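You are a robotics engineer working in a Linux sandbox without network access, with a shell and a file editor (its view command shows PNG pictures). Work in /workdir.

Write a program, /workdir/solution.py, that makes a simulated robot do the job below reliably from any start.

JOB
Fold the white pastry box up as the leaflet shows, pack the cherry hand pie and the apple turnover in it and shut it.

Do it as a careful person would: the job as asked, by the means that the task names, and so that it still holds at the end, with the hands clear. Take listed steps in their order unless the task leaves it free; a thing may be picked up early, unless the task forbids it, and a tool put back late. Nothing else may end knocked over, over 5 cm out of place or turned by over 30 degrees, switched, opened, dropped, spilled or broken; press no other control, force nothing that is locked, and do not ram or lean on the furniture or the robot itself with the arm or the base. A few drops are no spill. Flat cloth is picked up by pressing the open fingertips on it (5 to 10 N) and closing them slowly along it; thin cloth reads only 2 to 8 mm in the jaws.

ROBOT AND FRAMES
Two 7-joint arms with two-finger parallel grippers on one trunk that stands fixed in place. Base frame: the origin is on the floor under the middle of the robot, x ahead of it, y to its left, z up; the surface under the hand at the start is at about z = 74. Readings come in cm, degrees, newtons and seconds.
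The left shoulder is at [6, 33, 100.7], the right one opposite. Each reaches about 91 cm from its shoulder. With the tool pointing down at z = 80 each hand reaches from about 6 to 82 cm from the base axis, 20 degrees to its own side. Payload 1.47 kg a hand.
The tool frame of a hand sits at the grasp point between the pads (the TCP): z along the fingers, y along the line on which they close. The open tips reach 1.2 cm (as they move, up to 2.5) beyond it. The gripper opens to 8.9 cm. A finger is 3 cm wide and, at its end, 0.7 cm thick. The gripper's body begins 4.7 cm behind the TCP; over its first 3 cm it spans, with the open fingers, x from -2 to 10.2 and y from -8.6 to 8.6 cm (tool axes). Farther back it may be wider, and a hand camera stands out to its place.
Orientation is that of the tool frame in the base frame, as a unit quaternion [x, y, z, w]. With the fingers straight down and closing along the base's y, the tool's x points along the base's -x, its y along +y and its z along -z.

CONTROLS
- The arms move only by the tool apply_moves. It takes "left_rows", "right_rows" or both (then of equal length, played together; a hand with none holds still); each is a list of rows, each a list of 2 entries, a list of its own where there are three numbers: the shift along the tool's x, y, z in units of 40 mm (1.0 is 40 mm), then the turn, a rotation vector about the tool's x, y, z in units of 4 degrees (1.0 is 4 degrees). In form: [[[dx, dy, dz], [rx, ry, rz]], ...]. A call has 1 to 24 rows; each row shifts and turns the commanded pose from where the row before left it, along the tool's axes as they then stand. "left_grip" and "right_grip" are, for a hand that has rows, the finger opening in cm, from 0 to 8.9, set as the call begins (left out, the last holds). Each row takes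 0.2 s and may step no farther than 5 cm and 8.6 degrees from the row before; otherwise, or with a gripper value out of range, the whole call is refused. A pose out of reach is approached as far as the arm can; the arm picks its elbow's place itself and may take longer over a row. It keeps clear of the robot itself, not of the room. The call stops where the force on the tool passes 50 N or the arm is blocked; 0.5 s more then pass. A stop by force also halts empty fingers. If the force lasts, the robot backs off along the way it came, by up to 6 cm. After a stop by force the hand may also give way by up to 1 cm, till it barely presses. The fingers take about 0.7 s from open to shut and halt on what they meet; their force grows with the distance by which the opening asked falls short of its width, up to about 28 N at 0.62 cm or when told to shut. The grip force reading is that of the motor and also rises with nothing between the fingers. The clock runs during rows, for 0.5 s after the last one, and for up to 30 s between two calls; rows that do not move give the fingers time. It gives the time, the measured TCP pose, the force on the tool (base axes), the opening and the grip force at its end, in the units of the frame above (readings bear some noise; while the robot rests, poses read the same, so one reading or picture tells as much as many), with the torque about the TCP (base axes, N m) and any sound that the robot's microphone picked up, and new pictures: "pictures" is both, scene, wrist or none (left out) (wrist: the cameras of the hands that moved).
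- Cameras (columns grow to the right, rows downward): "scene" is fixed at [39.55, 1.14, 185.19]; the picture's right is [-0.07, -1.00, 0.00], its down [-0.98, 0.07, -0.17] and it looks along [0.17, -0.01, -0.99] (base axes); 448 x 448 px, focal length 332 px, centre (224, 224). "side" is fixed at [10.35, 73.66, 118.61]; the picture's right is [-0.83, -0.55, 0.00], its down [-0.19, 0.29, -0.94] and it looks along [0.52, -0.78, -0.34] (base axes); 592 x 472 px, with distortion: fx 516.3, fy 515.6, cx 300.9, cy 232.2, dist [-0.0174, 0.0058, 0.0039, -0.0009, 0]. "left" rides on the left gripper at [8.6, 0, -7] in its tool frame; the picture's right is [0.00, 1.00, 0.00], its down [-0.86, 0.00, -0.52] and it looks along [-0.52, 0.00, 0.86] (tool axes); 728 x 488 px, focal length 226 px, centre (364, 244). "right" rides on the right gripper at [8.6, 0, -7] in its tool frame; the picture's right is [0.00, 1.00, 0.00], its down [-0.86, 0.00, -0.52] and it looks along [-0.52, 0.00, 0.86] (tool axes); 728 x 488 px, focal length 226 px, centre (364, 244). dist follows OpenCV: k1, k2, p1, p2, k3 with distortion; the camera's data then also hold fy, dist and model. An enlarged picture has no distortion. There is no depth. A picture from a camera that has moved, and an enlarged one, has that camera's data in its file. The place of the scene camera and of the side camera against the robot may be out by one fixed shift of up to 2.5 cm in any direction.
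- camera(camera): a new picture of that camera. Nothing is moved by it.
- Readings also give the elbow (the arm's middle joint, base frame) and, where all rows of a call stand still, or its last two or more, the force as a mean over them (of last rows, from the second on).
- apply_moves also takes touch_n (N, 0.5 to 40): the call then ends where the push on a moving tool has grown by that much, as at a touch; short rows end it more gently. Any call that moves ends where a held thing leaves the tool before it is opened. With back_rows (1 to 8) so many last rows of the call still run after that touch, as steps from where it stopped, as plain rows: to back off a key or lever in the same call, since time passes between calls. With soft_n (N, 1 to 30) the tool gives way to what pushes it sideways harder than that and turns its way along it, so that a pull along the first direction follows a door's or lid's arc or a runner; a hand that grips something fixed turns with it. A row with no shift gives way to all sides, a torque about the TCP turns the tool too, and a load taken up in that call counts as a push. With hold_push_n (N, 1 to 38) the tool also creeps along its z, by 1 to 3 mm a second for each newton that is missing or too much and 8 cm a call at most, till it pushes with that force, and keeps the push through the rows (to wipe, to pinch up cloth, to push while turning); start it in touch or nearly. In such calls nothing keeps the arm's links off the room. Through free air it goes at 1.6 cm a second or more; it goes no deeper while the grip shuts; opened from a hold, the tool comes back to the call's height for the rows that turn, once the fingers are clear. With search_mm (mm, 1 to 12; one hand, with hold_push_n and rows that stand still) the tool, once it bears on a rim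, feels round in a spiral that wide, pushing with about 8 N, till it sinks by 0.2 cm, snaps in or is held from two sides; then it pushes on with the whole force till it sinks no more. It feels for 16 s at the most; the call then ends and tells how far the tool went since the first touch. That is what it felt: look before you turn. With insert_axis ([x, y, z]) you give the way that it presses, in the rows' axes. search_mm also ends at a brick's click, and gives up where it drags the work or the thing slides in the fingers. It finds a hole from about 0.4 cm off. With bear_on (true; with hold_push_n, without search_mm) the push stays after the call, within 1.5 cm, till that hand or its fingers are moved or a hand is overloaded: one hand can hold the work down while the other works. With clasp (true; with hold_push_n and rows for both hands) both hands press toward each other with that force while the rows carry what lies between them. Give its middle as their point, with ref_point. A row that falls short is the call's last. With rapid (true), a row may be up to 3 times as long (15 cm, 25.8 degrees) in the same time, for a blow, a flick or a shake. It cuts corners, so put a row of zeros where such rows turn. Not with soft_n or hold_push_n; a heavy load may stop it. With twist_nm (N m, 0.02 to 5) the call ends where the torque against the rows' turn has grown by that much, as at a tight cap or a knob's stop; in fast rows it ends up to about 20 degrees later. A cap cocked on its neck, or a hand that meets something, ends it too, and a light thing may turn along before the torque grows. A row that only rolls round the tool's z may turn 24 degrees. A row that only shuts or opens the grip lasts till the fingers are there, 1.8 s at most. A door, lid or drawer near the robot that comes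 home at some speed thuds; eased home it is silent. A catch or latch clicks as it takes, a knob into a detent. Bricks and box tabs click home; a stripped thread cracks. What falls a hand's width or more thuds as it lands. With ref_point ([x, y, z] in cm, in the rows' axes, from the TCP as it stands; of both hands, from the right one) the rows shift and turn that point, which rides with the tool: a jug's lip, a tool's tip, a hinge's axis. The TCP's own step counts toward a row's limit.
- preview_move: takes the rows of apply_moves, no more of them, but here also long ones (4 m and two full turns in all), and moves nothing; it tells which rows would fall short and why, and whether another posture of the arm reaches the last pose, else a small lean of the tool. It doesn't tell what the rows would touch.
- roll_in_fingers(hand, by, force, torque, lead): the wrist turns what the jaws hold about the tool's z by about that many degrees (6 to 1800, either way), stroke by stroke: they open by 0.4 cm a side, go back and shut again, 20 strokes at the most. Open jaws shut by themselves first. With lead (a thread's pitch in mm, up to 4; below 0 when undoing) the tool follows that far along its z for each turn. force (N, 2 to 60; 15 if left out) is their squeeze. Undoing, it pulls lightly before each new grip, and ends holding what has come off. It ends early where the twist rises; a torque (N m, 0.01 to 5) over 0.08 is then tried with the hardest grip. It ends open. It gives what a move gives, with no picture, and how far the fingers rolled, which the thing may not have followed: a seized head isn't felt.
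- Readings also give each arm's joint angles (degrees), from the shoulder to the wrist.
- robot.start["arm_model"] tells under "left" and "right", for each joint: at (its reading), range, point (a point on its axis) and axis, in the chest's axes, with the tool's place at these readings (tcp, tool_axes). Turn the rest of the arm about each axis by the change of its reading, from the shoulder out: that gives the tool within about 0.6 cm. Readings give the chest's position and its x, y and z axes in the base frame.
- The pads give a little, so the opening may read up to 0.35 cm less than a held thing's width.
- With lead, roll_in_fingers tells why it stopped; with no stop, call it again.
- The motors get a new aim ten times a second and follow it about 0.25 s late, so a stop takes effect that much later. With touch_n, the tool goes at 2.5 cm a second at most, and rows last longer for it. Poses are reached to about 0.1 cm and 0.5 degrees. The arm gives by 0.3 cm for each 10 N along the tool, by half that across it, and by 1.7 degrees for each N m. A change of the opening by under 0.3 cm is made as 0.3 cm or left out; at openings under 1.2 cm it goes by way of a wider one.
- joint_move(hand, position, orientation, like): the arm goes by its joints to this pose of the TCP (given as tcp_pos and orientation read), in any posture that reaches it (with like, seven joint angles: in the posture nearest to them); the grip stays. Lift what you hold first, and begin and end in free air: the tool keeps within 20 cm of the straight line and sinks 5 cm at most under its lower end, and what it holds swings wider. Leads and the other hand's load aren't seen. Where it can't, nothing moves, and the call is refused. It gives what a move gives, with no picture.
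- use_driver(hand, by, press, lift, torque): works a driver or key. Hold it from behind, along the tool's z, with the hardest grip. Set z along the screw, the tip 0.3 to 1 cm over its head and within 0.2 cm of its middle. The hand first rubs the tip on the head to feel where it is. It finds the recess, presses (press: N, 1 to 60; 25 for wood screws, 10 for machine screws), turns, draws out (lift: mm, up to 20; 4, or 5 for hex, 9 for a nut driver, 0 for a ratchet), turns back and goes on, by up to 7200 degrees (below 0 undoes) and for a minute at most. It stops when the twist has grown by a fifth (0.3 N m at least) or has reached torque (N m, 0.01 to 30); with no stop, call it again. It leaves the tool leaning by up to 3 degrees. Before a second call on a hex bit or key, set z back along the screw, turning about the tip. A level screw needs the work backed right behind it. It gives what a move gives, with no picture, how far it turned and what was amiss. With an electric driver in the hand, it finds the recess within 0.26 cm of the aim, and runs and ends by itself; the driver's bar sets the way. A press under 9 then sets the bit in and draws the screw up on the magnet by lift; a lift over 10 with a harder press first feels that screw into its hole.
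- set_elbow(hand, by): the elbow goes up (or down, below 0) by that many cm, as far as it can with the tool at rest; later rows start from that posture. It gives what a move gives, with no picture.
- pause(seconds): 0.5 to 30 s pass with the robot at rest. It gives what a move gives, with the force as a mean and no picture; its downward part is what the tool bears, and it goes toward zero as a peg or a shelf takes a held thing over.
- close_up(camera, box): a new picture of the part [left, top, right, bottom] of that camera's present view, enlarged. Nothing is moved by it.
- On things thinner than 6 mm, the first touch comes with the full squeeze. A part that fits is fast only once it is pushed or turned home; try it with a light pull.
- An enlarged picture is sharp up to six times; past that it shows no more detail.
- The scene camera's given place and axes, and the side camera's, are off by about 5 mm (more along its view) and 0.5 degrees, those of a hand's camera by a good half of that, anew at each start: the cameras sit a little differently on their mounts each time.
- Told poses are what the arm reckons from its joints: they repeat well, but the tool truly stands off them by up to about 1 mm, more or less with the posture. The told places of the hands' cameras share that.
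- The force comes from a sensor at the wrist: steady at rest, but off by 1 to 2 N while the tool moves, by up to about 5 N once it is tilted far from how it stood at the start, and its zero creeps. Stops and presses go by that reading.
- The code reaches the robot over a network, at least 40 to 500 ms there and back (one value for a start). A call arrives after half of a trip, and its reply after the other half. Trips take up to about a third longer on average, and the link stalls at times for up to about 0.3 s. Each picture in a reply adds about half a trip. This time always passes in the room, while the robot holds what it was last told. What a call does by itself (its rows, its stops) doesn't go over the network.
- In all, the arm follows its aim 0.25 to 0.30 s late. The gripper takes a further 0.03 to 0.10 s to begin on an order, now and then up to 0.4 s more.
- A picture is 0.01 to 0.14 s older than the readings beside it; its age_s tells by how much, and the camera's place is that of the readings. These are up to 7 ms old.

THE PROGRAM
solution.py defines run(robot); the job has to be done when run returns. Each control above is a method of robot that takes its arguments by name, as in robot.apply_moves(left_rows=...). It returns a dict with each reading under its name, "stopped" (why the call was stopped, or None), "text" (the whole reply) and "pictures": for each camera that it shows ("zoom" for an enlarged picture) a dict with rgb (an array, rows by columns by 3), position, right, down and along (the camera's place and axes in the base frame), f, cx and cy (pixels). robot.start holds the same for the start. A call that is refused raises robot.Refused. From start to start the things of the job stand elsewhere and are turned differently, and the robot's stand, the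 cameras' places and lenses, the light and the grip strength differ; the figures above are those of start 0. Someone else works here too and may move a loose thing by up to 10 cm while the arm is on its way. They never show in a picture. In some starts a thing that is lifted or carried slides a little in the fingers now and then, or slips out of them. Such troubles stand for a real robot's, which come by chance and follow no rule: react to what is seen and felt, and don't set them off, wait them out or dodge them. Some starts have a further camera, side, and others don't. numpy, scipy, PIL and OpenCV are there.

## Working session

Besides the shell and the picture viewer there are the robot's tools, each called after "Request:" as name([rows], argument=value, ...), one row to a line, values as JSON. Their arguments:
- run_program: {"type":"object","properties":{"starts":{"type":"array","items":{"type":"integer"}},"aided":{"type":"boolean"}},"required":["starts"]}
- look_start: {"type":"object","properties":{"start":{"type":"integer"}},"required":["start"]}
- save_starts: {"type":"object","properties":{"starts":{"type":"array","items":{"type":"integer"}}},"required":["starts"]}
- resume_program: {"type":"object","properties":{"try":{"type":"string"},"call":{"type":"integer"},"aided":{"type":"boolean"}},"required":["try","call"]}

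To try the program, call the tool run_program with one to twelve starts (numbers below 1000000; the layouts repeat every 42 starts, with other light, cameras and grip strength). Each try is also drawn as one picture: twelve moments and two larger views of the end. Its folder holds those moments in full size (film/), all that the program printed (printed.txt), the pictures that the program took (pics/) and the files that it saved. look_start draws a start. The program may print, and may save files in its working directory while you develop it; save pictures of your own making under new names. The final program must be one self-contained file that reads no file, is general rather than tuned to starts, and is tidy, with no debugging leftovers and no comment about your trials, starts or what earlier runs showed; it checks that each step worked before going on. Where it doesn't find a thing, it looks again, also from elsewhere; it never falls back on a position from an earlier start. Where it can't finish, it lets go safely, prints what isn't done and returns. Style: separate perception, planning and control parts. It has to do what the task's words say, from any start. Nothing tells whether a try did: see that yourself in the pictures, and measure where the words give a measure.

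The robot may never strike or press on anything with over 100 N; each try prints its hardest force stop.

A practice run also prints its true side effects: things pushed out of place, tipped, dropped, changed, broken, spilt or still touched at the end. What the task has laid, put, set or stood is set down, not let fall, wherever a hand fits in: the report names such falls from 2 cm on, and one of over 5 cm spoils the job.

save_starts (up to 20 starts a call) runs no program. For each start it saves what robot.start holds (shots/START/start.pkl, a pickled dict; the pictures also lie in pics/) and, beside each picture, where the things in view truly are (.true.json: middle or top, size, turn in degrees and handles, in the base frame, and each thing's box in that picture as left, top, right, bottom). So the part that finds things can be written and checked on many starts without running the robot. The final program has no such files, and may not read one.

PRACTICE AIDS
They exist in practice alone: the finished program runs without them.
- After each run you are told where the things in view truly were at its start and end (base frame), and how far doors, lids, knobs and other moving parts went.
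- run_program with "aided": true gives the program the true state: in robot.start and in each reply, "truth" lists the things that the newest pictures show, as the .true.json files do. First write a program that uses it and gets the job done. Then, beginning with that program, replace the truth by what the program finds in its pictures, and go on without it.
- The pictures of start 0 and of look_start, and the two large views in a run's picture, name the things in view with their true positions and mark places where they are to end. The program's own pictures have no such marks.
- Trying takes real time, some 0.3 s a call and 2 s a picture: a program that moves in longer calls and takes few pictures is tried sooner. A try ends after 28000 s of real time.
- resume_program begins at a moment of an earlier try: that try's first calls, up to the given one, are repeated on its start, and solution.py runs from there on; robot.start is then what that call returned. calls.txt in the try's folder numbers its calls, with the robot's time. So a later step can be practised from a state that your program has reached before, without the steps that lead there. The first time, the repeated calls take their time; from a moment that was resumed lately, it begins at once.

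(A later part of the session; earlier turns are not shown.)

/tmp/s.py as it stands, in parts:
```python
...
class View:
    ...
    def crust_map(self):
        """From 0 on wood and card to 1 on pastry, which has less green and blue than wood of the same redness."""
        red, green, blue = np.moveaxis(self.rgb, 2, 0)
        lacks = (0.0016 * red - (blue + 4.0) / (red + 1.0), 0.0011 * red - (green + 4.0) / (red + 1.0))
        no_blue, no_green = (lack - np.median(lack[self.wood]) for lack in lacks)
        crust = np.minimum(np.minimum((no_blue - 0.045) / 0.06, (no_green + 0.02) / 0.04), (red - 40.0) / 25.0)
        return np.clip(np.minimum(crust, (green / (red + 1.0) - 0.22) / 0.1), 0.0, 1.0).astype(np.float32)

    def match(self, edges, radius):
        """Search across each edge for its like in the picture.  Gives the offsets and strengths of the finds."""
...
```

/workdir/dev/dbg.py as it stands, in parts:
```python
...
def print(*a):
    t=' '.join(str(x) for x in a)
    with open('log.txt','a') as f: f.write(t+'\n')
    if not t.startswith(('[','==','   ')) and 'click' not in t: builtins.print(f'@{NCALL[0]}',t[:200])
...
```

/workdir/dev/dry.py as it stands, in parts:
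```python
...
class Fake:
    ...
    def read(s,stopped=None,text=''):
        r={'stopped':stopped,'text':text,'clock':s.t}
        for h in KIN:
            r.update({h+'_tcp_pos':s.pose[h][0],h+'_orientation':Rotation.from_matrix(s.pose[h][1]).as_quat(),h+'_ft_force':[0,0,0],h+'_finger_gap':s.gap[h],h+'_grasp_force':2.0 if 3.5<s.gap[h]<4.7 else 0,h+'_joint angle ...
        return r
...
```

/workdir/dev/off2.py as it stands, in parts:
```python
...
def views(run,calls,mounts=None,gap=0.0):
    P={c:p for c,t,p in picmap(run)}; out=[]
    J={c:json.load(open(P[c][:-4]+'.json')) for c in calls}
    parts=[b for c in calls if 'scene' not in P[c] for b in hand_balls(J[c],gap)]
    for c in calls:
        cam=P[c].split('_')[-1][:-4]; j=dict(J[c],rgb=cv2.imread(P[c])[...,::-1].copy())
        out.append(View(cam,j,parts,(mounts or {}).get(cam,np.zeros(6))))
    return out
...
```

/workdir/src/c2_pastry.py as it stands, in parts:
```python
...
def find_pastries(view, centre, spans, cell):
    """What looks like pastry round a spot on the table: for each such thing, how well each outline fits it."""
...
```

```bash
cd /workdir; awk '/== 9/{f=1} f' runs/071_start28/log.txt | cut -c1-200 | head -150; grep -E "standing|pastries" runs/071_start28/log.txt | head -12
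```

```text
== 9 packing the cherry hand pie @338
   339 R tip [ 6.3 48.  36. ] f [-1.3  0.9  1.1] gap 0.00/20.9 n=12 q [ 47 -57 -36 138 -44  62  26] F tip [  7.7 -28.   36. ] f [ 1.  -0.7  0.1] gap 0.00/20.9 n=12 q [ 16 -45 -19 140 -17  49   6] 
[340] set_elbow left [ 47 -57 -36 138 -44  62  26] -> [  2 -43  -9 141  -4  48  -5] dt 1.7 
  !! 340 left hand out of reach, : row 1
[343] standing 1015 x 70..89 y -65..26
[344] joint_move left [  2 -43  -9 141  -4  48  -5] -> [  0  27   0  63   0  89 -14] dt 3.6 
   345 R tip [31.6 43.9  9.9] f [-0.4  0.2  0.1] gap 7.22/0.2 n=6 q [ -1  43   0  72   0  65 -14] 
[346] pastries c [71.9 33.7] -9 err 0.3 -0
   347 R tip [31.9 44.1  7. ] f [ 0.3 -0.4  0.5] gap 7.22/0.1 n=2 q [  0  45  -1  73   1  62 -10] 
   348 R tip [31.9 44.1 -0.1] f [0.2 0.3 0.5] gap 7.22/0.0 n=12 q [  0  51  -1  76   0  53 -10] 
   349 R tip [31.9 44.1 -0.1] f [-0.   0.3  0.6] gap 5.81/0.0 n=2 q [  0  51  -1  76   0  53 -10] 
   350 R tip [31.9 44.1 -0.1] f [0.2 0.3 0.3] gap 5.54/0.2 n=2 q [  0  51  -1  76   0  53 -10] 
   351 R tip [31.9 44.1 -0.1] f [0.4 0.3 0.4] gap 5.19/0.0 n=2 q [  0  51  -1  76   0  53 -10] 
   352 R tip [31.9 44.1 -0.1] f [0.1 0.2 0.6] gap 4.91/0.4 n=2 q [  0  51  -1  76   0  53 -10] 
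   353 R tip [31.9 44.1 -0.1] f [ 0.5 -0.2  0.7] gap 4.68/1.2 n=2 q [  0  51  -1  76   0  53 -10] stopped in row 2 (left hand): the held thing left the tool; 
   354 R tip [31.9 44.1 -0.1] f [-0.2  0.3  0.5] gap 4.64/1.2 n=3 q [  0  51  -1  76   0  53 -10] 
   355 R tip [31.9 44.1 -0.1] f [-0.2  0.2  1.5] gap 4.52/0.4 n=2 q [  0  51  -1  75   1  54 -10] stopped in row 2 (left hand): the held thing left the tool; 
   356 R tip [31.9 44.1 -0. ] f [-0.5  0.6  1.6] gap 4.10/1.9 n=2 q [  0  51  -1  75   1  54 -10] 
   357 R tip [31.9 44.1 -0. ] f [-0.4  0.3  1.6] gap 4.10/2.7 n=3 q [  0  51  -1  75   1  54 -10] 
   358 R tip [31.8 44.1  1.1] f [ 0.1  0.1 -0.3] gap 4.10/1.9 n=1 q [  0  50  -1  75   1  55 -10] 
   359 R tip [17.2 38.7  1.1] f [-0.3  0.2 -0.3] gap 4.10/2.2 n=24 q [-11  26  17 118 -12  37 -77] 
   360 R tip [17.3  8.1  1. ] f [-0.2  0.3 -0.3] gap 4.10/2.7 n=17 q [ 20  43  19  90 -17  50 -46] 
   361 R tip [ 3.5 -0.7  7. ] f [ 0.1  0.2 -0.4] gap 4.10/2.3 n=14 q [ 29  30  24 102 -15  51 -32] 
   362 R tip [ 3.5 -0.8  0.2] f [ 0.2 -0.3 -0.2] gap 4.10/2.3 n=12 q [ 31  37  21 103 -18  43 -29] 
   363 R tip [ 3.5 -0.8  0.2] f [0.3 0.  0.4] gap 5.07/0.2 n=2 q [ 31  37  21 103 -18  43 -29] 
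   364 R tip [ 3.5 -0.7 11. ] f [-0.3 -0.  -0.1] gap 5.07/0.0 n=5 q [ 28  26  25 100 -13  56 -33] 
[365] pastries c [ 42.9 -10.7] -95 err 0.3 -4
   366 R tip [-1.7 20.  30.5] f [-0.1  0.1  0.4] gap 0.00/21.0 n=17 q [ 15 -18  17 118   5  79  30] F tip [ -1.6 -21.   30.6] f [ 0.7 -0.1 -0.3] gap 0.00/21.3 n=17 q [ 20 -33 -12 129  -6  83  12] 
[368] 846s lr (39.2,-9.8,89)  | q 0.96 err +0.06 +0.07 -0.2  cpu 0.2
== 10 packing the apple turnover @368
   369 R tip [ 6.4 47.9 36. ] f [-1.1  0.9  1.2] gap 0.00/20.9 n=12 q [  5 -42 -11 140  -6  48  -3] F tip [  7.8 -28.   36. ] f [ 0.6 -0.9  0.2] gap 0.00/21.2 n=12 q [ 16 -45 -19 141 -17  49   6] 
[372] standing 1012 x 70..89 y -65..26
[373] joint_move right [ 16 -45 -19 141 -17  49   6] -> [ 1 19 -1 75  0 86 34] dt 4.1 
   374 F tip [ 24.3 -21.9   9.9] f [ 0.8  0.  -0.6] gap 7.22/0.1 n=6 q [  1  25  -1 101   1  54  33] 
[375] pastries a [ 63.3 -32.5] 146 err 0.2 -0
   376 F tip [ 24.5 -22.1   7. ] f [1.2 0.2 0.3] gap 7.22/0.1 n=2 q [  2  28  -1 102   0  50  34] 
   377 F tip [ 24.6 -22.1   0. ] f [ 0.6  0.2 -0.2] gap 7.22/0.1 n=12 q [  1  35  -1 103   1  42  34] 
   378 F tip [ 24.6 -22.1   0. ] f [ 0.6  0.3 -0.3] gap 5.81/0.1 n=2 q [  1  35  -1 103   1  42  34] 
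   379 F tip [ 24.6 -22.1   0. ] f [ 0.5  0.2 -0.4] gap 5.50/0.0 n=2 q [  1  35  -1 103   1  42  34] 
   380 F tip [ 24.6 -22.1   0. ] f [ 0.6  0.3 -0.1] gap 5.19/0.0 n=2 q [  1  35  -1 103   1  42  34] 
   381 F tip [ 24.6 -22.1   0.1] f [0.4 0.5 0.3] gap 4.84/1.0 n=2 q [  1  35  -1 103   1  42  34] 
   382 F tip [ 24.6 -22.1   0.1] f [0.8 0.6 0.6] gap 4.88/1.7 n=3 q [  1  35  -1 103   1  42  34] 
   383 F tip [ 24.6 -22.1   0. ] f [ 0.4 -0.2 -0.4] gap 4.72/3.5 n=2 q [  1  35  -1 103   1  42  34] stopped in row 2 (right hand): the held thing left the tool;
   384 F tip [ 24.6 -22.1   0. ] f [ 0.5 -0.1 -0.3] gap 4.68/2.3 n=3 q [  1  35  -1 103   1  42  34] 
   385 F tip [ 24.5 -22.1   0. ] f [ 0.6  0.4 -0.4] gap 4.60/8.6 n=2 q [  1  35  -1 103   1  41  34] stopped in row 2 (right hand): the held thing left the tool;
   386 F tip [ 24.6 -22.1   0. ] f [ 0.7  0.2 -0.6] gap 4.45/7.9 n=3 q [  1  35  -1 103   1  42  34] stopped in row 3 (right hand): the held thing left the tool;
   387 F tip [ 24.6 -22.1   1.3] f [0.8 0.1 0.1] gap 4.25/0.1 n=1 q [  1  34  -1 103   1  43  34] stopped in row 1 (right hand): the held thing left the tool;
   388 F tip [ 24.6 -22.1   1.3] f [0.8 0.2 0. ] gap 3.98/0.0 n=2 q [  1  34  -1 103   1  43  34] 
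The apple turnover was not carried all the way, as it slipped out of the fingers.
   389 F tip [ 24.6 -22.1   1.3] f [ 0.4  0.1 -0.2] gap 4.95/0.1 n=2 q [  1  34  -1 103   1  43  34] 
   390 F tip [ 24.7 -22.1  10.9] f [ 0.7 -0.1 -0.2] gap 4.95/0.1 n=4 q [ 2 25 -1 99  1 56 34] 
[391] pastries a [ 63.3 -32.5] 146 err 0.3 -0
   392 R tip [-1.7 20.  30.6] f [0.1 0.3 0.6] gap 0.00/20.7 n=12 q [ 14 -18  18 117   6  80  29] F tip [ -1.7 -21.   30.5] f [ 0.7 -0.1  0.2] gap 0.00/21.3 n=12 q [  5 -33  -1 130   0  83   5] 
[394] 885s lr (39.1,-9.8,89)  | q 0.93 err +0.04 +0.08 -0.2  cpu 0.1
   395 R tip [ 6.3 48.  35.9] f [-0.8  0.6  1.1] gap 0.00/21.0 n=10 q [  4 -43 -11 141  -5  48  -4] F tip [  7.9 -28.1  36. ] f [ 0.8 -0.4  0.2] gap 0.00/21.0 n=10 q [  2 -42  -9 140  -4  48  -4] 
[398] standing 1000 x 71..89 y -65..26
[399] joint_move right [  2 -42  -9 140  -4  48  -4] -> [ 2 20 -2 74  1 86 34] dt 4.3 
   400 F tip [ 24.7 -22.2  10. ] f [ 0.6  0.2 -0.4] gap 7.18/0.0 n=6 q [  2  26  -2 100   1  54  34] 
[401] pastries a [ 63.3 -32.5] 146 err 0.3 -0
   402 F tip [ 24.5 -22.2   7. ] f [ 0.8 -0.1  0. ] gap 7.18/0.1 n=2 q [  2  28  -2 102   1  50  34] 
   403 F tip [ 24.5 -22.1  -0.1] f [ 0.9  0.2 -0.4] gap 7.18/0.0 n=12 q [  2  35  -2 103   2  42  34] 
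   404 F tip [ 24.5 -22.1  -0.1] f [ 0.8  0.2 -0.5] gap 5.77/0.1 n=2 q [  2  35  -2 103   2  42  34] 
   405 F tip [ 24.5 -22.1  -0.1] f [ 0.7  0.2 -0.5] gap 5.50/0.1 n=2 q [  2  35  -2 103   2  42  34] 
   406 F tip [ 24.5 -22.1  -0.1] f [ 0.7  0.3 -0.6] gap 5.15/0.1 n=2 q [  2  35  -2 103   2  42  34] 
   407 F tip [ 24.5 -22.1  -0.1] f [ 0.8  0.2 -0.5] gap 4.91/0.9 n=2 q [  2  35  -2 103   2  42  34] 
   408 F tip [ 24.6 -22.1  -0.1] f [ 1.1  0.2 -0.5] gap 4.52/15.8 n=2 q [  2  35  -2 103   2  42  34] 
   409 F tip [ 24.6 -22.1  -0.1] f [0.5 0.8 0. ] gap 4.64/5.7 n=3 q [  2  35  -2 103   2  42  34] stopped in row 1 (right hand): the held thing left the tool;
   410 F tip [ 24.6 -22.1   1.1] f [ 0.6  0.1 -0.4] gap 4.64/0.1 n=1 q [  2  34  -2 103   2  43  34] stopped in row 1 (right hand): the held thing left the tool;
   411 F tip [ 24.6 -22.1   1.1] f [ 0.4  0.3 -0.1] gap 4.33/0.1 n=2 q [  2  34  -2 103   2  43  34] 
The apple turnover was not carried all the way, as it slipped out of the fingers.
   412 F tip [ 24.6 -22.1   1.1] f [ 0.7  0.3 -0.2] gap 5.30/0.1 n=2 q [  2  34  -2 103   2  43  34] 
   413 F tip [ 24.6 -22.1  10.8] f [0.6 0.2 0. ] gap 5.30/0.0 n=4 q [ 2 25 -2 99  1 56 34] 
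[414] pastries a [ 63.3 -32.7] 146 err 0.2 -0
   415 R tip [-1.5 20.1 30.6] f [ 0.6 -0.1  0.4] gap 0.00/20.6 n=12 q [ 13 -18  19 117   6  80  29] F tip [ -1.7 -21.1  30.5] f [ 0.7 -0.1 -0.5] gap 0.00/21.0 n=12 q [  6 -33  -1 130  -1  83   6] 
[417] 920s lr (39.2,-9.8,89)  | q 0.97 err +0.07 +0.09 -0.1  cpu 0.1
   418 R tip [ 6.2 47.8 36. ] f [-0.9  0.8  1.2] gap 0.00/21.0 n=10 q [  3 -43 -10 141  -4  48  -4] F tip [  7.8 -28.   36. ] f [ 0.7 -0.5  0.4] gap 0.00/21.0 n=10 q [  3 -42 -10 141  -4  48  -4] 
[421] standing 1011 x 70..89 y -65..26
[422] joint_move right [  3 -42 -10 141  -4  48  -4] -> [ 2 20 -2 74  1 86 34] dt 3.4 
   423 F tip [ 24.6 -22.5  10.1] f [ 0.6 -0.1  0.4] gap 7.18/0.1 n=6 q [  2  26  -2 100   1  55  34] 
[424] pastries a [ 63.2 -32.7] 146 err 0.2 -0
   425 F tip [ 24.5 -22.4   6.9] f [ 1.  -0.2  0.4] gap 7.18/0.0 n=2 q [  1  28   0 102   0  50  34] 
   426 F tip [ 24.5 -22.4  -0.2] f [ 0.6 -0.1 -0.5] gap 7.18/0.2 n=12 q [  1  35   0 103   0  41  34] 
   427 F tip [ 24.5 -22.4  -0.1] f [ 0.7 -0.3 -0.3] gap 5.77/0.0 n=2 q [  1  35   0 103   0  42  34] 
   428 F tip [ 24.5 -22.4  -0.1] f [ 0.9 -0.2 -0.3] gap 5.50/0.0 n=2 q [  1  35   0 103   0  42  34] 
   429 F tip [ 24.5 -22.4  -0.1] f [ 0.9 -0.1 -0.1] gap 5.15/0.1 n=2 q [  1  35   0 103   0  42  34] 
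   430 F tip [ 24.5 -22.4  -0.1] f [0.7 0.1 0. ] gap 4.91/0.6 n=2 q [  1  35   0 103   0  42  34] 
   431 F tip [ 24.5 -22.4  -0. ] f [0.4 0.2 1.7] gap 4.37/5.8 n=2 q [  1  35   0 103   0  41  34] stopped in row 2 (right hand): the held thing left the tool;
   432 F tip [ 24.5 -22.4  -0. ] f [ 0.7 -0.1 -0.3] gap 4.68/1.2 n=3 q [  1  35   0 103   0  41  34] 
   433 F tip [ 24.6 -22.4   0. ] f [0.8 0.2 0.7] gap 4.25/4.1 n=2 q [  1  35   0 103   0  42  34] 
   434 F tip [ 24.6 -22.4   0. ] f [1.1 0.3 1. ] gap 4.29/4.7 n=3 q [  1  35   0 103   0  41  34] 
   435 F tip [ 24.5 -22.4   1.2] f [ 0.6  0.  -0.7] gap 4.25/4.3 n=1 q [  1  34  -1 103   0  43  34] 
   436 F tip [ -0.1 -17.2   1.1] f [ 1.1 -0.1 -0.3] gap 4.25/4.0 n=24 q [ 22  -2 -12 157  -1  25 102] 
   437 F tip [ -3.6 -16.1   1.1] f [ 0.5 -0.2 -0.7] gap 4.25/3.7 n=2 q [ 23  -7 -10 163  -3  24 107] 
   438 F tip [-3.6 -0.8  7.1] f [ 0.2 -0.4 -0.7] gap 4.25/3.7 n=11 q [ 31  -6   6 148   1  38 128] 
   439 F tip [-3.5 -0.8  0.2] f [ 1.1 -0.4 -0.2] gap 4.25/3.9 n=12 q [ 31   6   6 150  -2  24 129] 
   440 F tip [-3.5 -0.8  0.2] f [ 0.9 -0.3 -0.2] gap 5.19/0.1 n=2 q [ 31   6   6 150  -1  24 129] 
   441 F tip [-3.5 -0.8 11. ] f [ 0.7  0.  -0.5] gap 5.19/0.1 n=5 q [ 30 -11   7 145   2  45 127] 
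[442] pastries c [ 42.8 -10.6] -95 err 0.3 -4 a [ 35.8 -10.2] 86 err 0.2 -3
   443 R tip [-1.6 20.  30.6] f [0.5 0.2 0.5] gap 0.00/20.8 n=18 q [ 12 -18  20 117   6  80  29] F tip [ -1.6 -20.9  30.7] f [ 0.3  0.2 -0.2] gap 0.00/15.0 n=18 q [ 42 -38 -26 129 -16  86  22] 
[445] 969s lr (39.2,-9.8,89)  | q 0.95 err +0.06 +0.08 -0.1  cpu 0.1
== 11 shutting the box @445
   446 R tip [-1.6 20.  30.5] f [0.2 0.  0.3] gap 0.00/21.4 n=1 q [ 12 -18  20 117   6  80  29] F tip [ -1.5 -20.9  30.6] f [0.9 0.2 0. ] gap 0.00/14.9 n=1 q [ 42 -37 -26 128 -16  86  22] 
[448] 971s lr (39.2,-9.8,89)  | q 0.94 err +0.07 +0.07 -0.1  cpu 0.1
   449 F tip [  0.1 -11.7   7.6] f [ 0.7 -0.7 -0.4] gap 0.00/15.2 n=13 q [ 49 -10 -52 154  49  46  48] 
   450 F tip [ -0.  -11.8   2.1] f [ 0.2 -0.4 -0.2] gap 0.00/15.1 n=10 q [ 50   8 -52 151  69  51  31] 
   451 F tip [ -0.1 -10.3   2.1] f [ 0.3 -0.2 -0.5] gap 0.00/15.5 n=3 q [ 50   8 -50 151  71  50  31] 
   452 R tip [-0.1 20.6  7.2] f [ 0.1 -0.3  1.1] gap 0.00/21.0 n=18 q [  3  -4  24 148  42  33  80] 
   453 R tip [-0.  20.6  5.3] f [-0.1 -0.2  1.1] gap 0.00/20.9 n=4 q [  3  -1  24 149  44  30  77] 
   454 R tip [0.  4.9 7.5] f [0.1 0.4 1.1] gap 0.00/20.7 n=24 q [ 18  11  27 133  23  25 113] 
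   455 R tip [ 0.  -0.6  9.9] f [0.1 0.  1.1] gap 0.00/19.9 n=10 q [ 24  14  25 125  16  28 124] 
   456 F tip [ -0.  -14.2  12.1] f [ 0.2 -0.3 -0.2] gap 0.00/14.5 n=3 q [ 41 -21 -50 153  32  50  61] 
   457 F tip [-0.  -9.4 12.8] f [ 0.7 -0.3 -0.6] gap 0.00/14.9 n=3 q [ 37 -21 -24 153  16  43  93] 
   458 F tip [ 0.1 -9.4 10.7] f [ 0.  -0.3  0.3] gap 0.00/19.4 n=9 q [ 38 -18 -26 154  19  39  90] 
   459 R tip [ 0.  12.5  3.7] f [0.1 0.2 1.2] gap 0.00/20.8 n=7 q [ 16   9  22 142  43  22  88] 
   460 R tip [-0.1 10.5  3.7] f [-0.3  2.1  1.7] gap 0.00/20.1 n=5 q [ 18  11  22 140  41  20  91] 
   461 F tip [-0.  -9.8  5.9] f [ 0.3 -0.2 -0.2] gap 0.00/14.9 n=21 q [ 42 -10 -29 156  30  31  79] 
   462 F tip [ -0.1 -11.9   6.2] f [ 0.7  0.4 -0.4] gap 0.00/15.7 n=5 q [ 39 -12 -30 156  27  33  78] 
   463 R tip [ 0.  16.6 11.7] f [-0.4 -0.   1. ] gap 0.00/21.4 n=3 q [ 13  -8  18 144  36  38  92] 
   464 F tip [ -0.  -14.9  15.2] f [ 0.3  0.  -0.2] gap 0.00/15.2 n=3 q [ 30 -27 -28 151  10  51  90] 
   465 F tip [-0. -6. 10.] f [0.4 0.1 0.3] gap 0.00/15.5 n=4 q [ 32  -9  -5 146  -1  44 119] 
   466 F tip [-0.  -6.   5.4] f [1.  0.  0.2] gap 0.00/15.4 n=16 q [ 32  -3  -5 148   0  34 118] 
   467 R tip [-1.7 20.  22.5] f [0.2 0.2 0.1] gap 0.00/21.0 n=18 q [ 19 -16  15 129   5  66  30] F tip [ -1.6 -20.9  22.6] f [0.6 0.2 0.2] gap 0.00/14.7 n=18 q [ 40 -38 -29 142 -18  73  23] 
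[469] 1026s lr (39.1,-10.0,88) FS=92 BW=88 LID=93 FL=74 | q 0.98 err +0.10 +0.06 -0.5 BAD FL=74/87 cpu 2.5
[470] pastries
DONE
== 0 finding the blank and the pastries @0
[5] pastries c [71.4 33.9] -3 err 0.4 +6 a [ 63.  -32.6] 147 err 0.3 +1
[25] standing 1014 x 70..89 y -65..26
[25] pastries c [71.7 33.5] -13 err 0.1 -4 a [ 63.  -32.3] 147 err 0.2 +1
[239] standing 1008 x 71..89 y -65..26
[239] pastries c [71.7 33.5] -13 err 0.1 -4 a [ 63.  -32.3] 147 err 0.2 +1
== 8 standing the lid up @306
[310] standing 1003 x 70..89 y -65..26
[310] pastries c [71.7 33.5] -13 err 0.1 -4 a [ 63.  -32.3] 147 err 0.2 +1
[343] standing 1015 x 70..89 y -65..26
[346] pastries c [71.9 33.7] -9 err 0.3 -0
[365] pastries c [ 42.9 -10.7] -95 err 0.3 -4
```

```bash
cd /workdir; ls runs/071_start28 runs/071_start28/film; cat runs/071_start28/printed.txt | tail; sed -n 345,366p runs/071_start28/calls.txt; python3 dev/pm.py 071_start27 347 361 /tmp/a.png 3
```

```text
runs/071_start28:
calls.txt
film
film.png
log.txt
pics
printed.txt
record.pkl
solution.py
states.pkl

runs/071_start28/film:
00_0s.png
01_35s.png
02_78s.png
03_125s.png
04_205s.png
05_290s.png
06_450s.png
07_600s.png
08_710s.png
09_797s.png
10_925s.png
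11_1030s.png
@27   !! 27 right hand out of reach, : row 1
@42   !! 42 right hand out of reach, : row 1
@171   !! 171 right hand out of reach, : row 1
@340   !! 340 left hand out of reach, : row 1
@388 The apple turnover was not carried all the way, as it slipped out of the fingers.
@411 The apple turnover was not carried all the way, as it slipped out of the fingers.
@470 DONE
345 801.6 s apply_moves
346 801.9 s camera
347 803.9 s apply_moves
348 807.5 s apply_moves
349 808.9 s apply_moves
350 810.0 s apply_moves
351 811.1 s apply_moves
352 812.3 s apply_moves
353 813.8 s apply_moves
354 815.1 s apply_moves
355 817.0 s apply_moves
356 818.6 s apply_moves
357 820.0 s apply_moves
358 821.1 s apply_moves
359 826.6 s apply_moves
360 830.8 s apply_moves
361 834.3 s apply_moves
362 837.8 s apply_moves
363 839.5 s apply_moves
364 841.3 s apply_moves
365 841.5 s camera
366 846.5 s apply_moves
```

View /tmp/a.png

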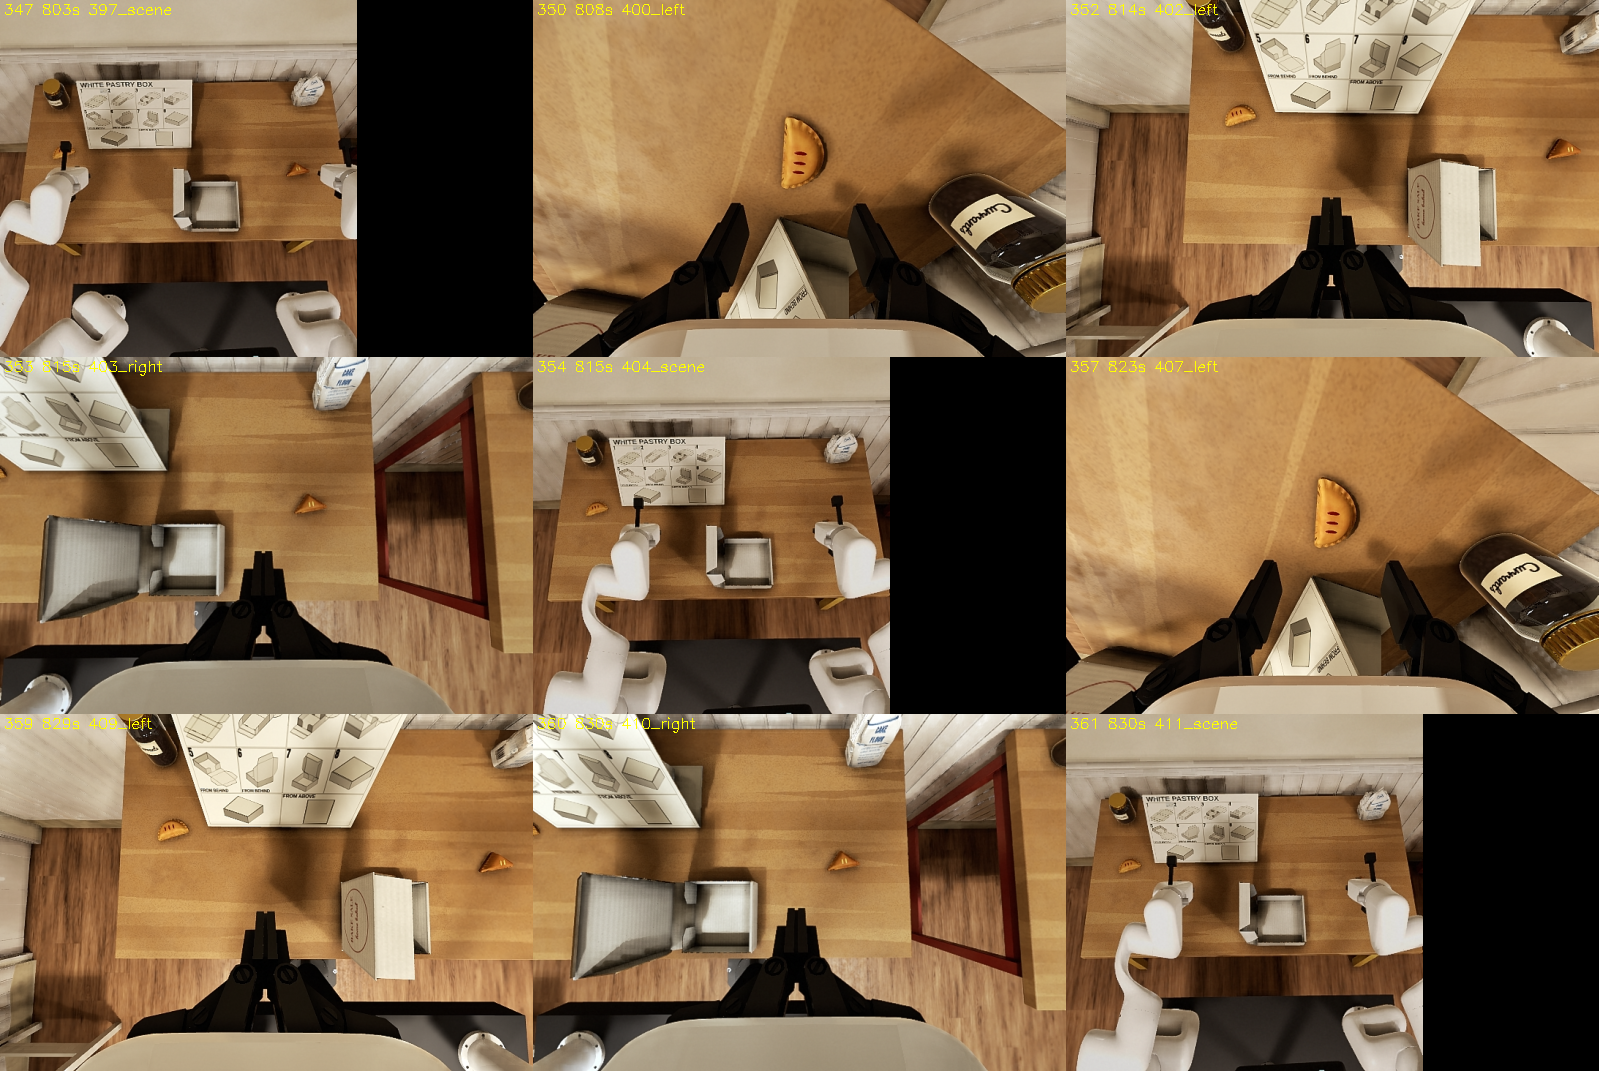

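View /workdir/runs/071_start28/film.png

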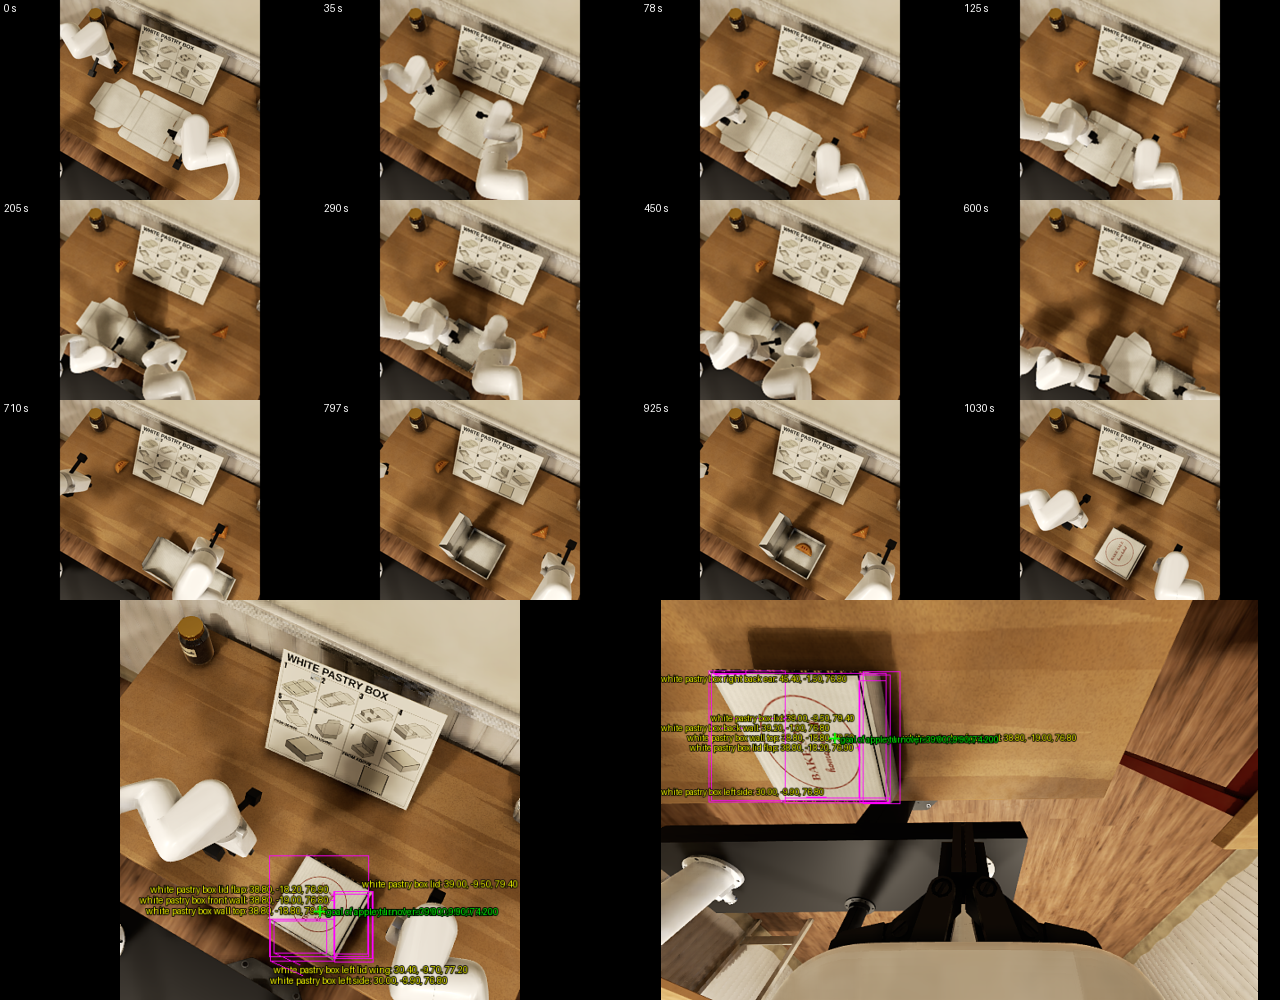

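```bash
cd /workdir; for s in 20 23 24 29 1 22 28; do echo "== $s"; awk '/== 9/{f=1} /== 11/{f=0} f' runs/071_start$s/log.txt | python3 -c "
import sys,re
out=[]
for l in sys.stdin:
    if l.startswith('=='): print(' '.join(out)); out=[l.split()[1]+':']
    m=re.match(r'\s+(\d+) [FR] tip \[\s*(\S+)\s+(\S+)\s+(\S+?)\s*\] f \[\s*(\S+)\s+(\S+)\s+(\S+?)\s*\] gap (\S+)/(\S+) n=(\d+)',l)
    if m and 3<float(m.group(8))<5.3: out.append(f'{m.group(8)}/{m.group(9)}'+(f'(z{m.group(4)},f{m.group(7)})' if float(m.group(4))<0.5 and m.group(10)=='3' else '')+('!' if 'left the tool' in l else ''))
print(' '.join(out))
"; done; grep -l "broken" runs/*/printed.txt 2>/dev/null | head
```

```text
== 20

9: 5.15/0.0 4.92/1.0 4.92/0.9(z-0.,f1.) 4.69/0.7! 4.46/4.5! 4.32/3.4(z-0.,f1.1) 4.32/3.4 4.32/2.7 4.32/2.8 4.32/3.3 4.32/3.2 5.28/0.0 5.28/0.1
10: 5.21/0.1 4.88/1.8 4.88/2.0(z0.,f1.1) 4.85/6.5! 4.72/3.0(z0.,f0.3) 4.72/2.9 4.72/2.8 4.72/3.1 4.72/3.0 4.72/3.1
== 23

9: 5.19/0.1 4.91/0.5 4.61/2.0 4.61/1.8(z-0.,f1.4) 4.40/2.9 4.40/3.0(z-0.,f0.6) 4.40/3.2 4.40/3.4 4.40/3.7 4.40/3.3 4.40/2.9
10: 5.19/0.2 4.96/0.6 4.68/3.2 4.68/3.7(z-0.1,f2.4) 4.68/2.6 4.68/2.8 4.68/2.4 4.68/2.3
== 24

9: 5.20/0.1 4.92/0.2 4.68/1.3 4.68/1.1(z-0.1,f1.) 4.44/3.7 4.44/3.6(z-0.,f1.) 4.44/3.4 4.40/3.1 4.40/3.4 4.40/3.1 4.40/3.6
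10: 5.20/0.3 4.96/1.2 4.96/0.8(z-0.,f-0.1) 4.68/3.0 4.68/2.9(z0.,f0.2) 4.68/3.0 4.68/2.9 4.68/2.9 4.68/3.4 4.68/2.4
== 29

9: 5.16/0.0 4.92/0.3 4.68/1.2 4.68/1.4(z-0.,f1.4) 4.44/3.4 4.44/3.2(z0.,f1.5) 4.44/3.3 4.44/2.5 4.44/2.6 4.44/3.7 4.39/3.7
10: 5.21/0.1 4.97/1.0 4.97/0.6(z-0.,f0.8) 4.68/2.5 4.68/2.8(z-0.,f0.9) 4.68/2.5 4.68/3.0 4.68/2.9 4.68/2.9
== 1

9: 5.18/0.0 4.93/0.7 4.68/1.0! 4.68/1.1(z-0.1,f-0.3) 4.25/4.3 4.25/4.4(z-0.,f1.) 4.25/4.3 4.25/4.1 4.25/3.7 4.25/3.6 5.18/0.0 5.18/0.1
10: 5.18/0.0 4.93/0.7 4.75/5.1! 4.68/2.2(z-0.1,f0.3) 4.46/4.8! 4.36/2.8(z-0.1,f0.7) 4.32/2.8 4.32/3.1 4.32/3.4 4.32/3.2 5.29/0.1 5.29/0.1
== 22

9: 5.21/0.1 4.92/0.1 4.65/0.4! 4.32/2.7 4.32/3.2(z0.1,f2.1) 4.32/3.2 4.32/3.7 4.32/2.7 4.32/3.2 5.28/0.1 5.28/0.0
10: 5.21/0.1 4.75/4.6! 4.69/2.6(z-0.1,f0.6) 4.69/2.5 4.69/1.8 4.69/1.8 4.69/2.5
== 28

9: 5.19/0.0 4.91/0.4 4.68/1.2! 4.64/1.2(z-0.1,f0.5) 4.52/0.4! 4.10/1.9 4.10/2.7(z-0.,f1.6) 4.10/1.9 4.10/2.2 4.10/2.7 4.10/2.3 4.10/2.3 5.07/0.2 5.07/0.0
10: 5.19/0.0 4.84/1.0 4.88/1.7(z0.1,f0.6) 4.72/3.5! 4.68/2.3(z0.,f-0.3) 4.60/8.6! 4.45/7.9(z0.,f-0.6)! 4.25/0.1! 3.98/0.0 4.95/0.1 4.95/0.1 5.15/0.1 4.91/0.9 4.52/15.8 4.64/5.7(z-0.1,f0.)! 4.64/0.1! 4.33/0.1 5.15/0.1 4.91/0.6 4.37/5.8! 4.68/1.2(z-0.,f-0.3) 4.25/4.1 4.29/4.7(z0.,f1.) 4.25/4.3 4.25/4.0 4.25/3.7 4.25/3.7 4.25/3.9 5.19/0.1 5.19/0.1
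```

```bash
cd /workdir; python3 - <<'EOF'
exec(open('/workdir/dev/off2.py').read())
V=views('071_start27',[350],gap=7.2); v=V[0]
cm=v.crust_map()
im=np.hstack([v.rgb[...,::-1].astype(np.uint8),cv2.cvtColor((cm*255).astype(np.uint8),cv2.COLOR_GRAY2BGR)])
im2=np.hstack([cv2.cvtColor((v.wood*255).astype(np.uint8),cv2.COLOR_GRAY2BGR),cv2.cvtColor((v.hidden*255).astype(np.uint8),cv2.COLOR_GRAY2BGR)])
cv2.imwrite('/tmp/a.png',np.vstack([im,im2]))
print(find_pastries(v,np.array([69,54.5,74]),(13.,13.),0.18))
for p in ((375,200),(390,230),(360,180),(330,200),(430,200),(200,200),(100,200),(375,120)): print(p,v.rgb[p[1],p[0]])
EOF
```

```text
[{'cherry hand pie': (np.float32(8.48542), Pastry(name='cherry hand pie', centre=array([72.9, 48. , 74. ]), direction=array([ 1. , -0.2,  0. ]))), 'apple turnover': (np.float32(3.9289703), Pastry(name='apple turnover', centre=array([73.8, 48.5, 74. ]), direction=array([ 0.9, -0.3,  0. ])))}, {'cherry hand pie': (np.float32(12.585148), Pastry(name='cherry hand pie', centre=array([72.9, 67.3, 74. ]), direction=array([-1.,  0.,  0.]))), 'apple turnover': (np.float32(7.969267), Pastry(name='apple turnover', centre=array([73.1, 67.1, 74. ]), direction=array([-1.,  0.,  0.])))}, {'cherry hand pie': (np.float32(9.577816), Pastry(name='cherry hand pie', centre=array([78.2, 55.7, 74. ]), direction=array([ 1. , -0.2,  0. ]))), 'apple turnover': (np.float32(4.185259), Pastry(name='apple turnover', centre=array([77.8, 54.7, 74. ]), direction=array([-0.7,  0.7,  0. ])))}, {'cherry hand pie': (np.float32(8.628082), Pastry(name='cherry hand pie', centre=array([89. , 67.1, 74. ]), direction=array([-1.,  0.,  0.]))), 'apple turnover': (np.float32(3.5069294), Pastry(name='apple turnover', centre=array([88.6, 66.9, 74. ]), direction=array([-1.,  0.,  0.])))}]
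(375, 200) [194.1 124.5  43.3]
(390, 230) [78.  37.3  6.5]
(360, 180) [192.1 122.   41.4]
(330, 200) [167.4 116.5  66.1]
(430, 200) [161.8 111.1  60. ]
(200, 200) [186.3 143.9  92. ]
(100, 200) [209.  177.4 124.4]
(375, 120) [179.7 129.8  74.6]
```

View /tmp/a.png

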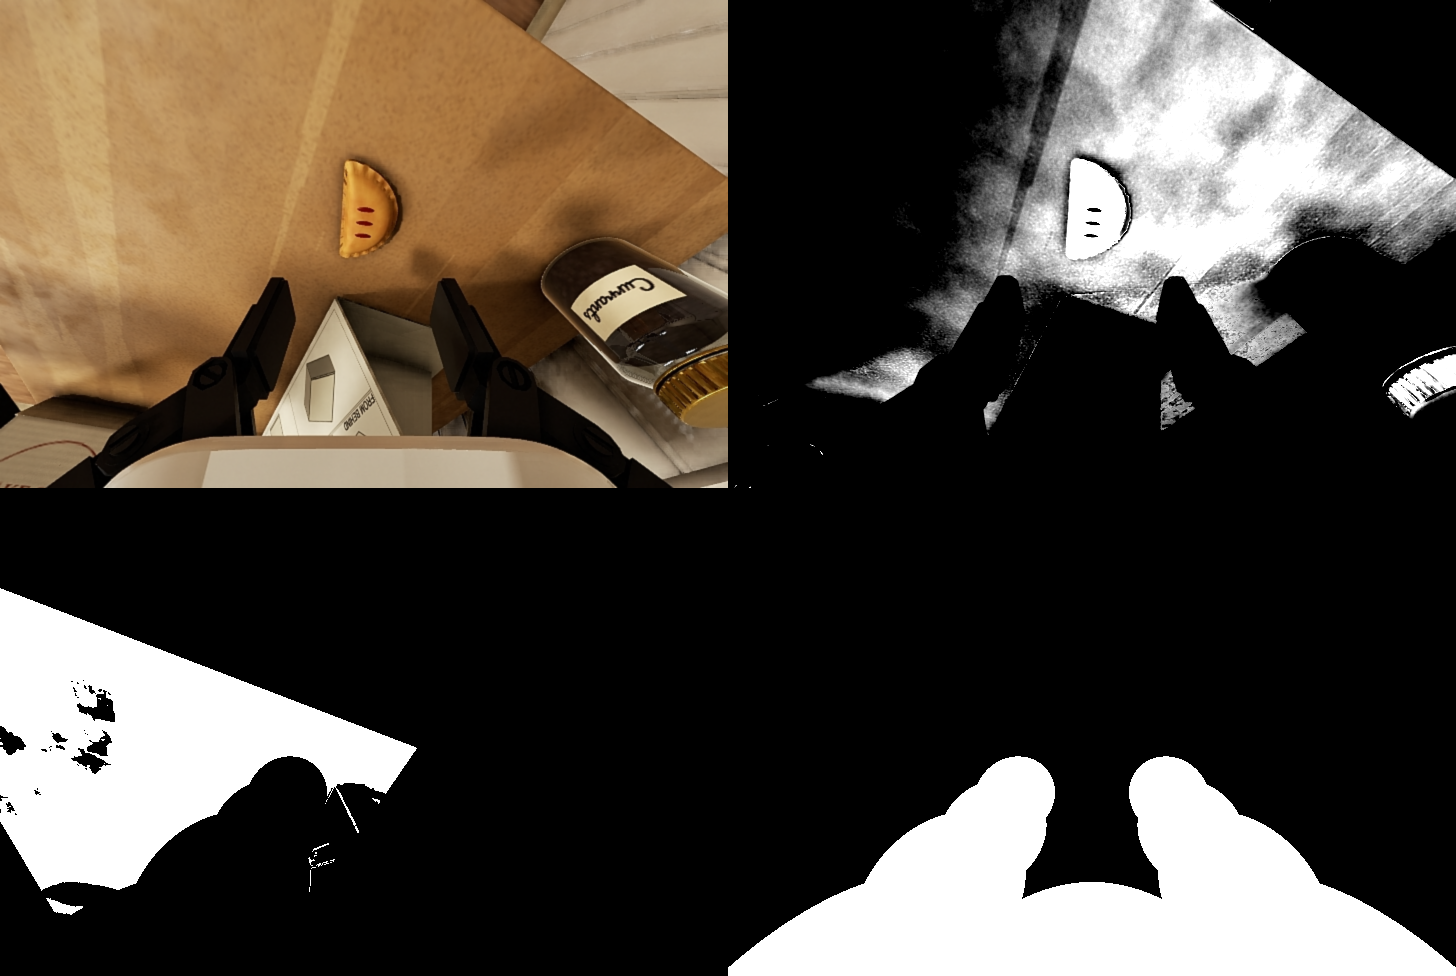

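```bash
cd /workdir; ls -l --time-style=full-iso runs/071_start*/film.png runs/071_start*/solution.py | awk '{print $7,$9}'; cat dev/data.py | head -60; cat dev/offline.py | head -60
```

```text
00:00:00.000000000 runs/071_start1/film.png
18:42:08.562576255 runs/071_start1/solution.py
00:00:00.000000000 runs/071_start20/film.png
18:42:07.478471030 runs/071_start20/solution.py
00:00:00.000000000 runs/071_start22/film.png
18:41:49.205189859 runs/071_start22/solution.py
00:00:00.000000000 runs/071_start23/film.png
18:42:08.124260361 runs/071_start23/solution.py
00:00:00.000000000 runs/071_start24/film.png
18:41:49.803829249 runs/071_start24/solution.py
00:00:00.000000000 runs/071_start27/film.png
18:42:05.819789994 runs/071_start27/solution.py
00:00:00.000000000 runs/071_start28/film.png
18:41:49.054322074 runs/071_start28/solution.py
00:00:00.000000000 runs/071_start29/film.png
18:41:49.491078000 runs/071_start29/solution.py
import pickle,glob,json,numpy as np
from PIL import Image
def load_run(run):
    R=pickle.load(open(f'/workdir/runs/{run}/record.pkl','rb'))
    files=[f for f in sorted(glob.glob(f'/workdir/runs/{run}/pics/*.png')) if not f.split('/')[-1].startswith('000_')]
    for r in R: r['files']=[files[n-1] for n in r['pics']]
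    return R
def pic(f):
    c=json.load(open(f.replace('.png','.json'))); c['rgb']=np.array(Image.open(f).convert('RGB')); c['name']=f.split('_')[-1][:-4]; return c
def sheet(ims,cols,path):
    h=max(i.shape[0] for i in ims); w=max(i.shape[1] for i in ims); rows=-(-len(ims)//cols)
    S=np.zeros((rows*h,cols*w,3),np.uint8)
    for k,i in enumerate(ims): S[k//cols*h:k//cols*h+i.shape[0],k%cols*w:k%cols*w+i.shape[1]]=i
    Image.fromarray(S).save(path)
import glob, pickle
exec(''.join(open(f).read() for f in sorted(glob.glob('/workdir/src/*.py'))))
np.set_printoptions(precision=1, suppress=True, linewidth=200)
st=pickle.load(open('/workdir/shots/4/start.pkl','rb'))
KIN={h:Kinematics(st['arm_model'][h],np.array(st['chest position'])) for h in ('left','right')}
```

```bash
cd /workdir; ls -l --time-style=full-iso runs/071_start*/log.txt runs/071_start*/states.pkl runs/071_start*/calls.txt | awk '{print $6,$7,$9}'; nproc; uptime; grep -l "record.pkl" dev/*.py; ls runs/*/record.pkl | wc -l; ls runs/*/record.pkl | cut -d/ -f2 | cut -d_ -f1 | uniq -c | tr '\n' ' '
```

```text
1970-01-01 00:00:00.000000000 runs/071_start1/calls.txt
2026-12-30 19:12:52.268697946 runs/071_start1/log.txt
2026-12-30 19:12:52.268697946 runs/071_start1/states.pkl
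1970-01-01 00:00:00.000000000 runs/071_start20/calls.txt
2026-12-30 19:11:28.984090504 runs/071_start20/log.txt
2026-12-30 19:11:28.984090504 runs/071_start20/states.pkl
1970-01-01 00:00:00.000000000 runs/071_start22/calls.txt
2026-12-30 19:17:21.727819671 runs/071_start22/log.txt
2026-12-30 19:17:21.727819671 runs/071_start22/states.pkl
1970-01-01 00:00:00.000000000 runs/071_start23/calls.txt
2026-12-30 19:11:23.742285498 runs/071_start23/log.txt
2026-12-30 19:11:23.742285498 runs/071_start23/states.pkl
1970-01-01 00:00:00.000000000 runs/071_start24/calls.txt
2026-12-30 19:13:03.625325959 runs/071_start24/log.txt
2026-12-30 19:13:03.625325959 runs/071_start24/states.pkl
1970-01-01 00:00:00.000000000 runs/071_start27/calls.txt
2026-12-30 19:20:34.792882265 runs/071_start27/log.txt
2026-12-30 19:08:27.919203246 runs/071_start27/states.pkl
1970-01-01 00:00:00.000000000 runs/071_start28/calls.txt
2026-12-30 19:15:50.248201828 runs/071_start28/log.txt
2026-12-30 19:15:50.248201828 runs/071_start28/states.pkl
1970-01-01 00:00:00.000000000 runs/071_start29/calls.txt
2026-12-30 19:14:06.295171443 runs/071_start29/log.txt
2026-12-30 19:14:06.295171443 runs/071_start29/states.pkl
2
 21:27:31 up 1 day,  1:56,  0 users,  load average: 0.02, 0.01, 0.00
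dev/data.py
dev/dbg.py
73
      2 035       1 036       1 037       1 038       1 039       1 040       6 041       1 042       1 043       1 044       1 045       1 048       4 049       1 050       4 052       1 053       1 054       1 055       6 056       1 057       1 058       1 059       5 060       1 061       1 062       6 063       1 064       1 065       1 066       8 067       1 068       1 070       8 071 
```

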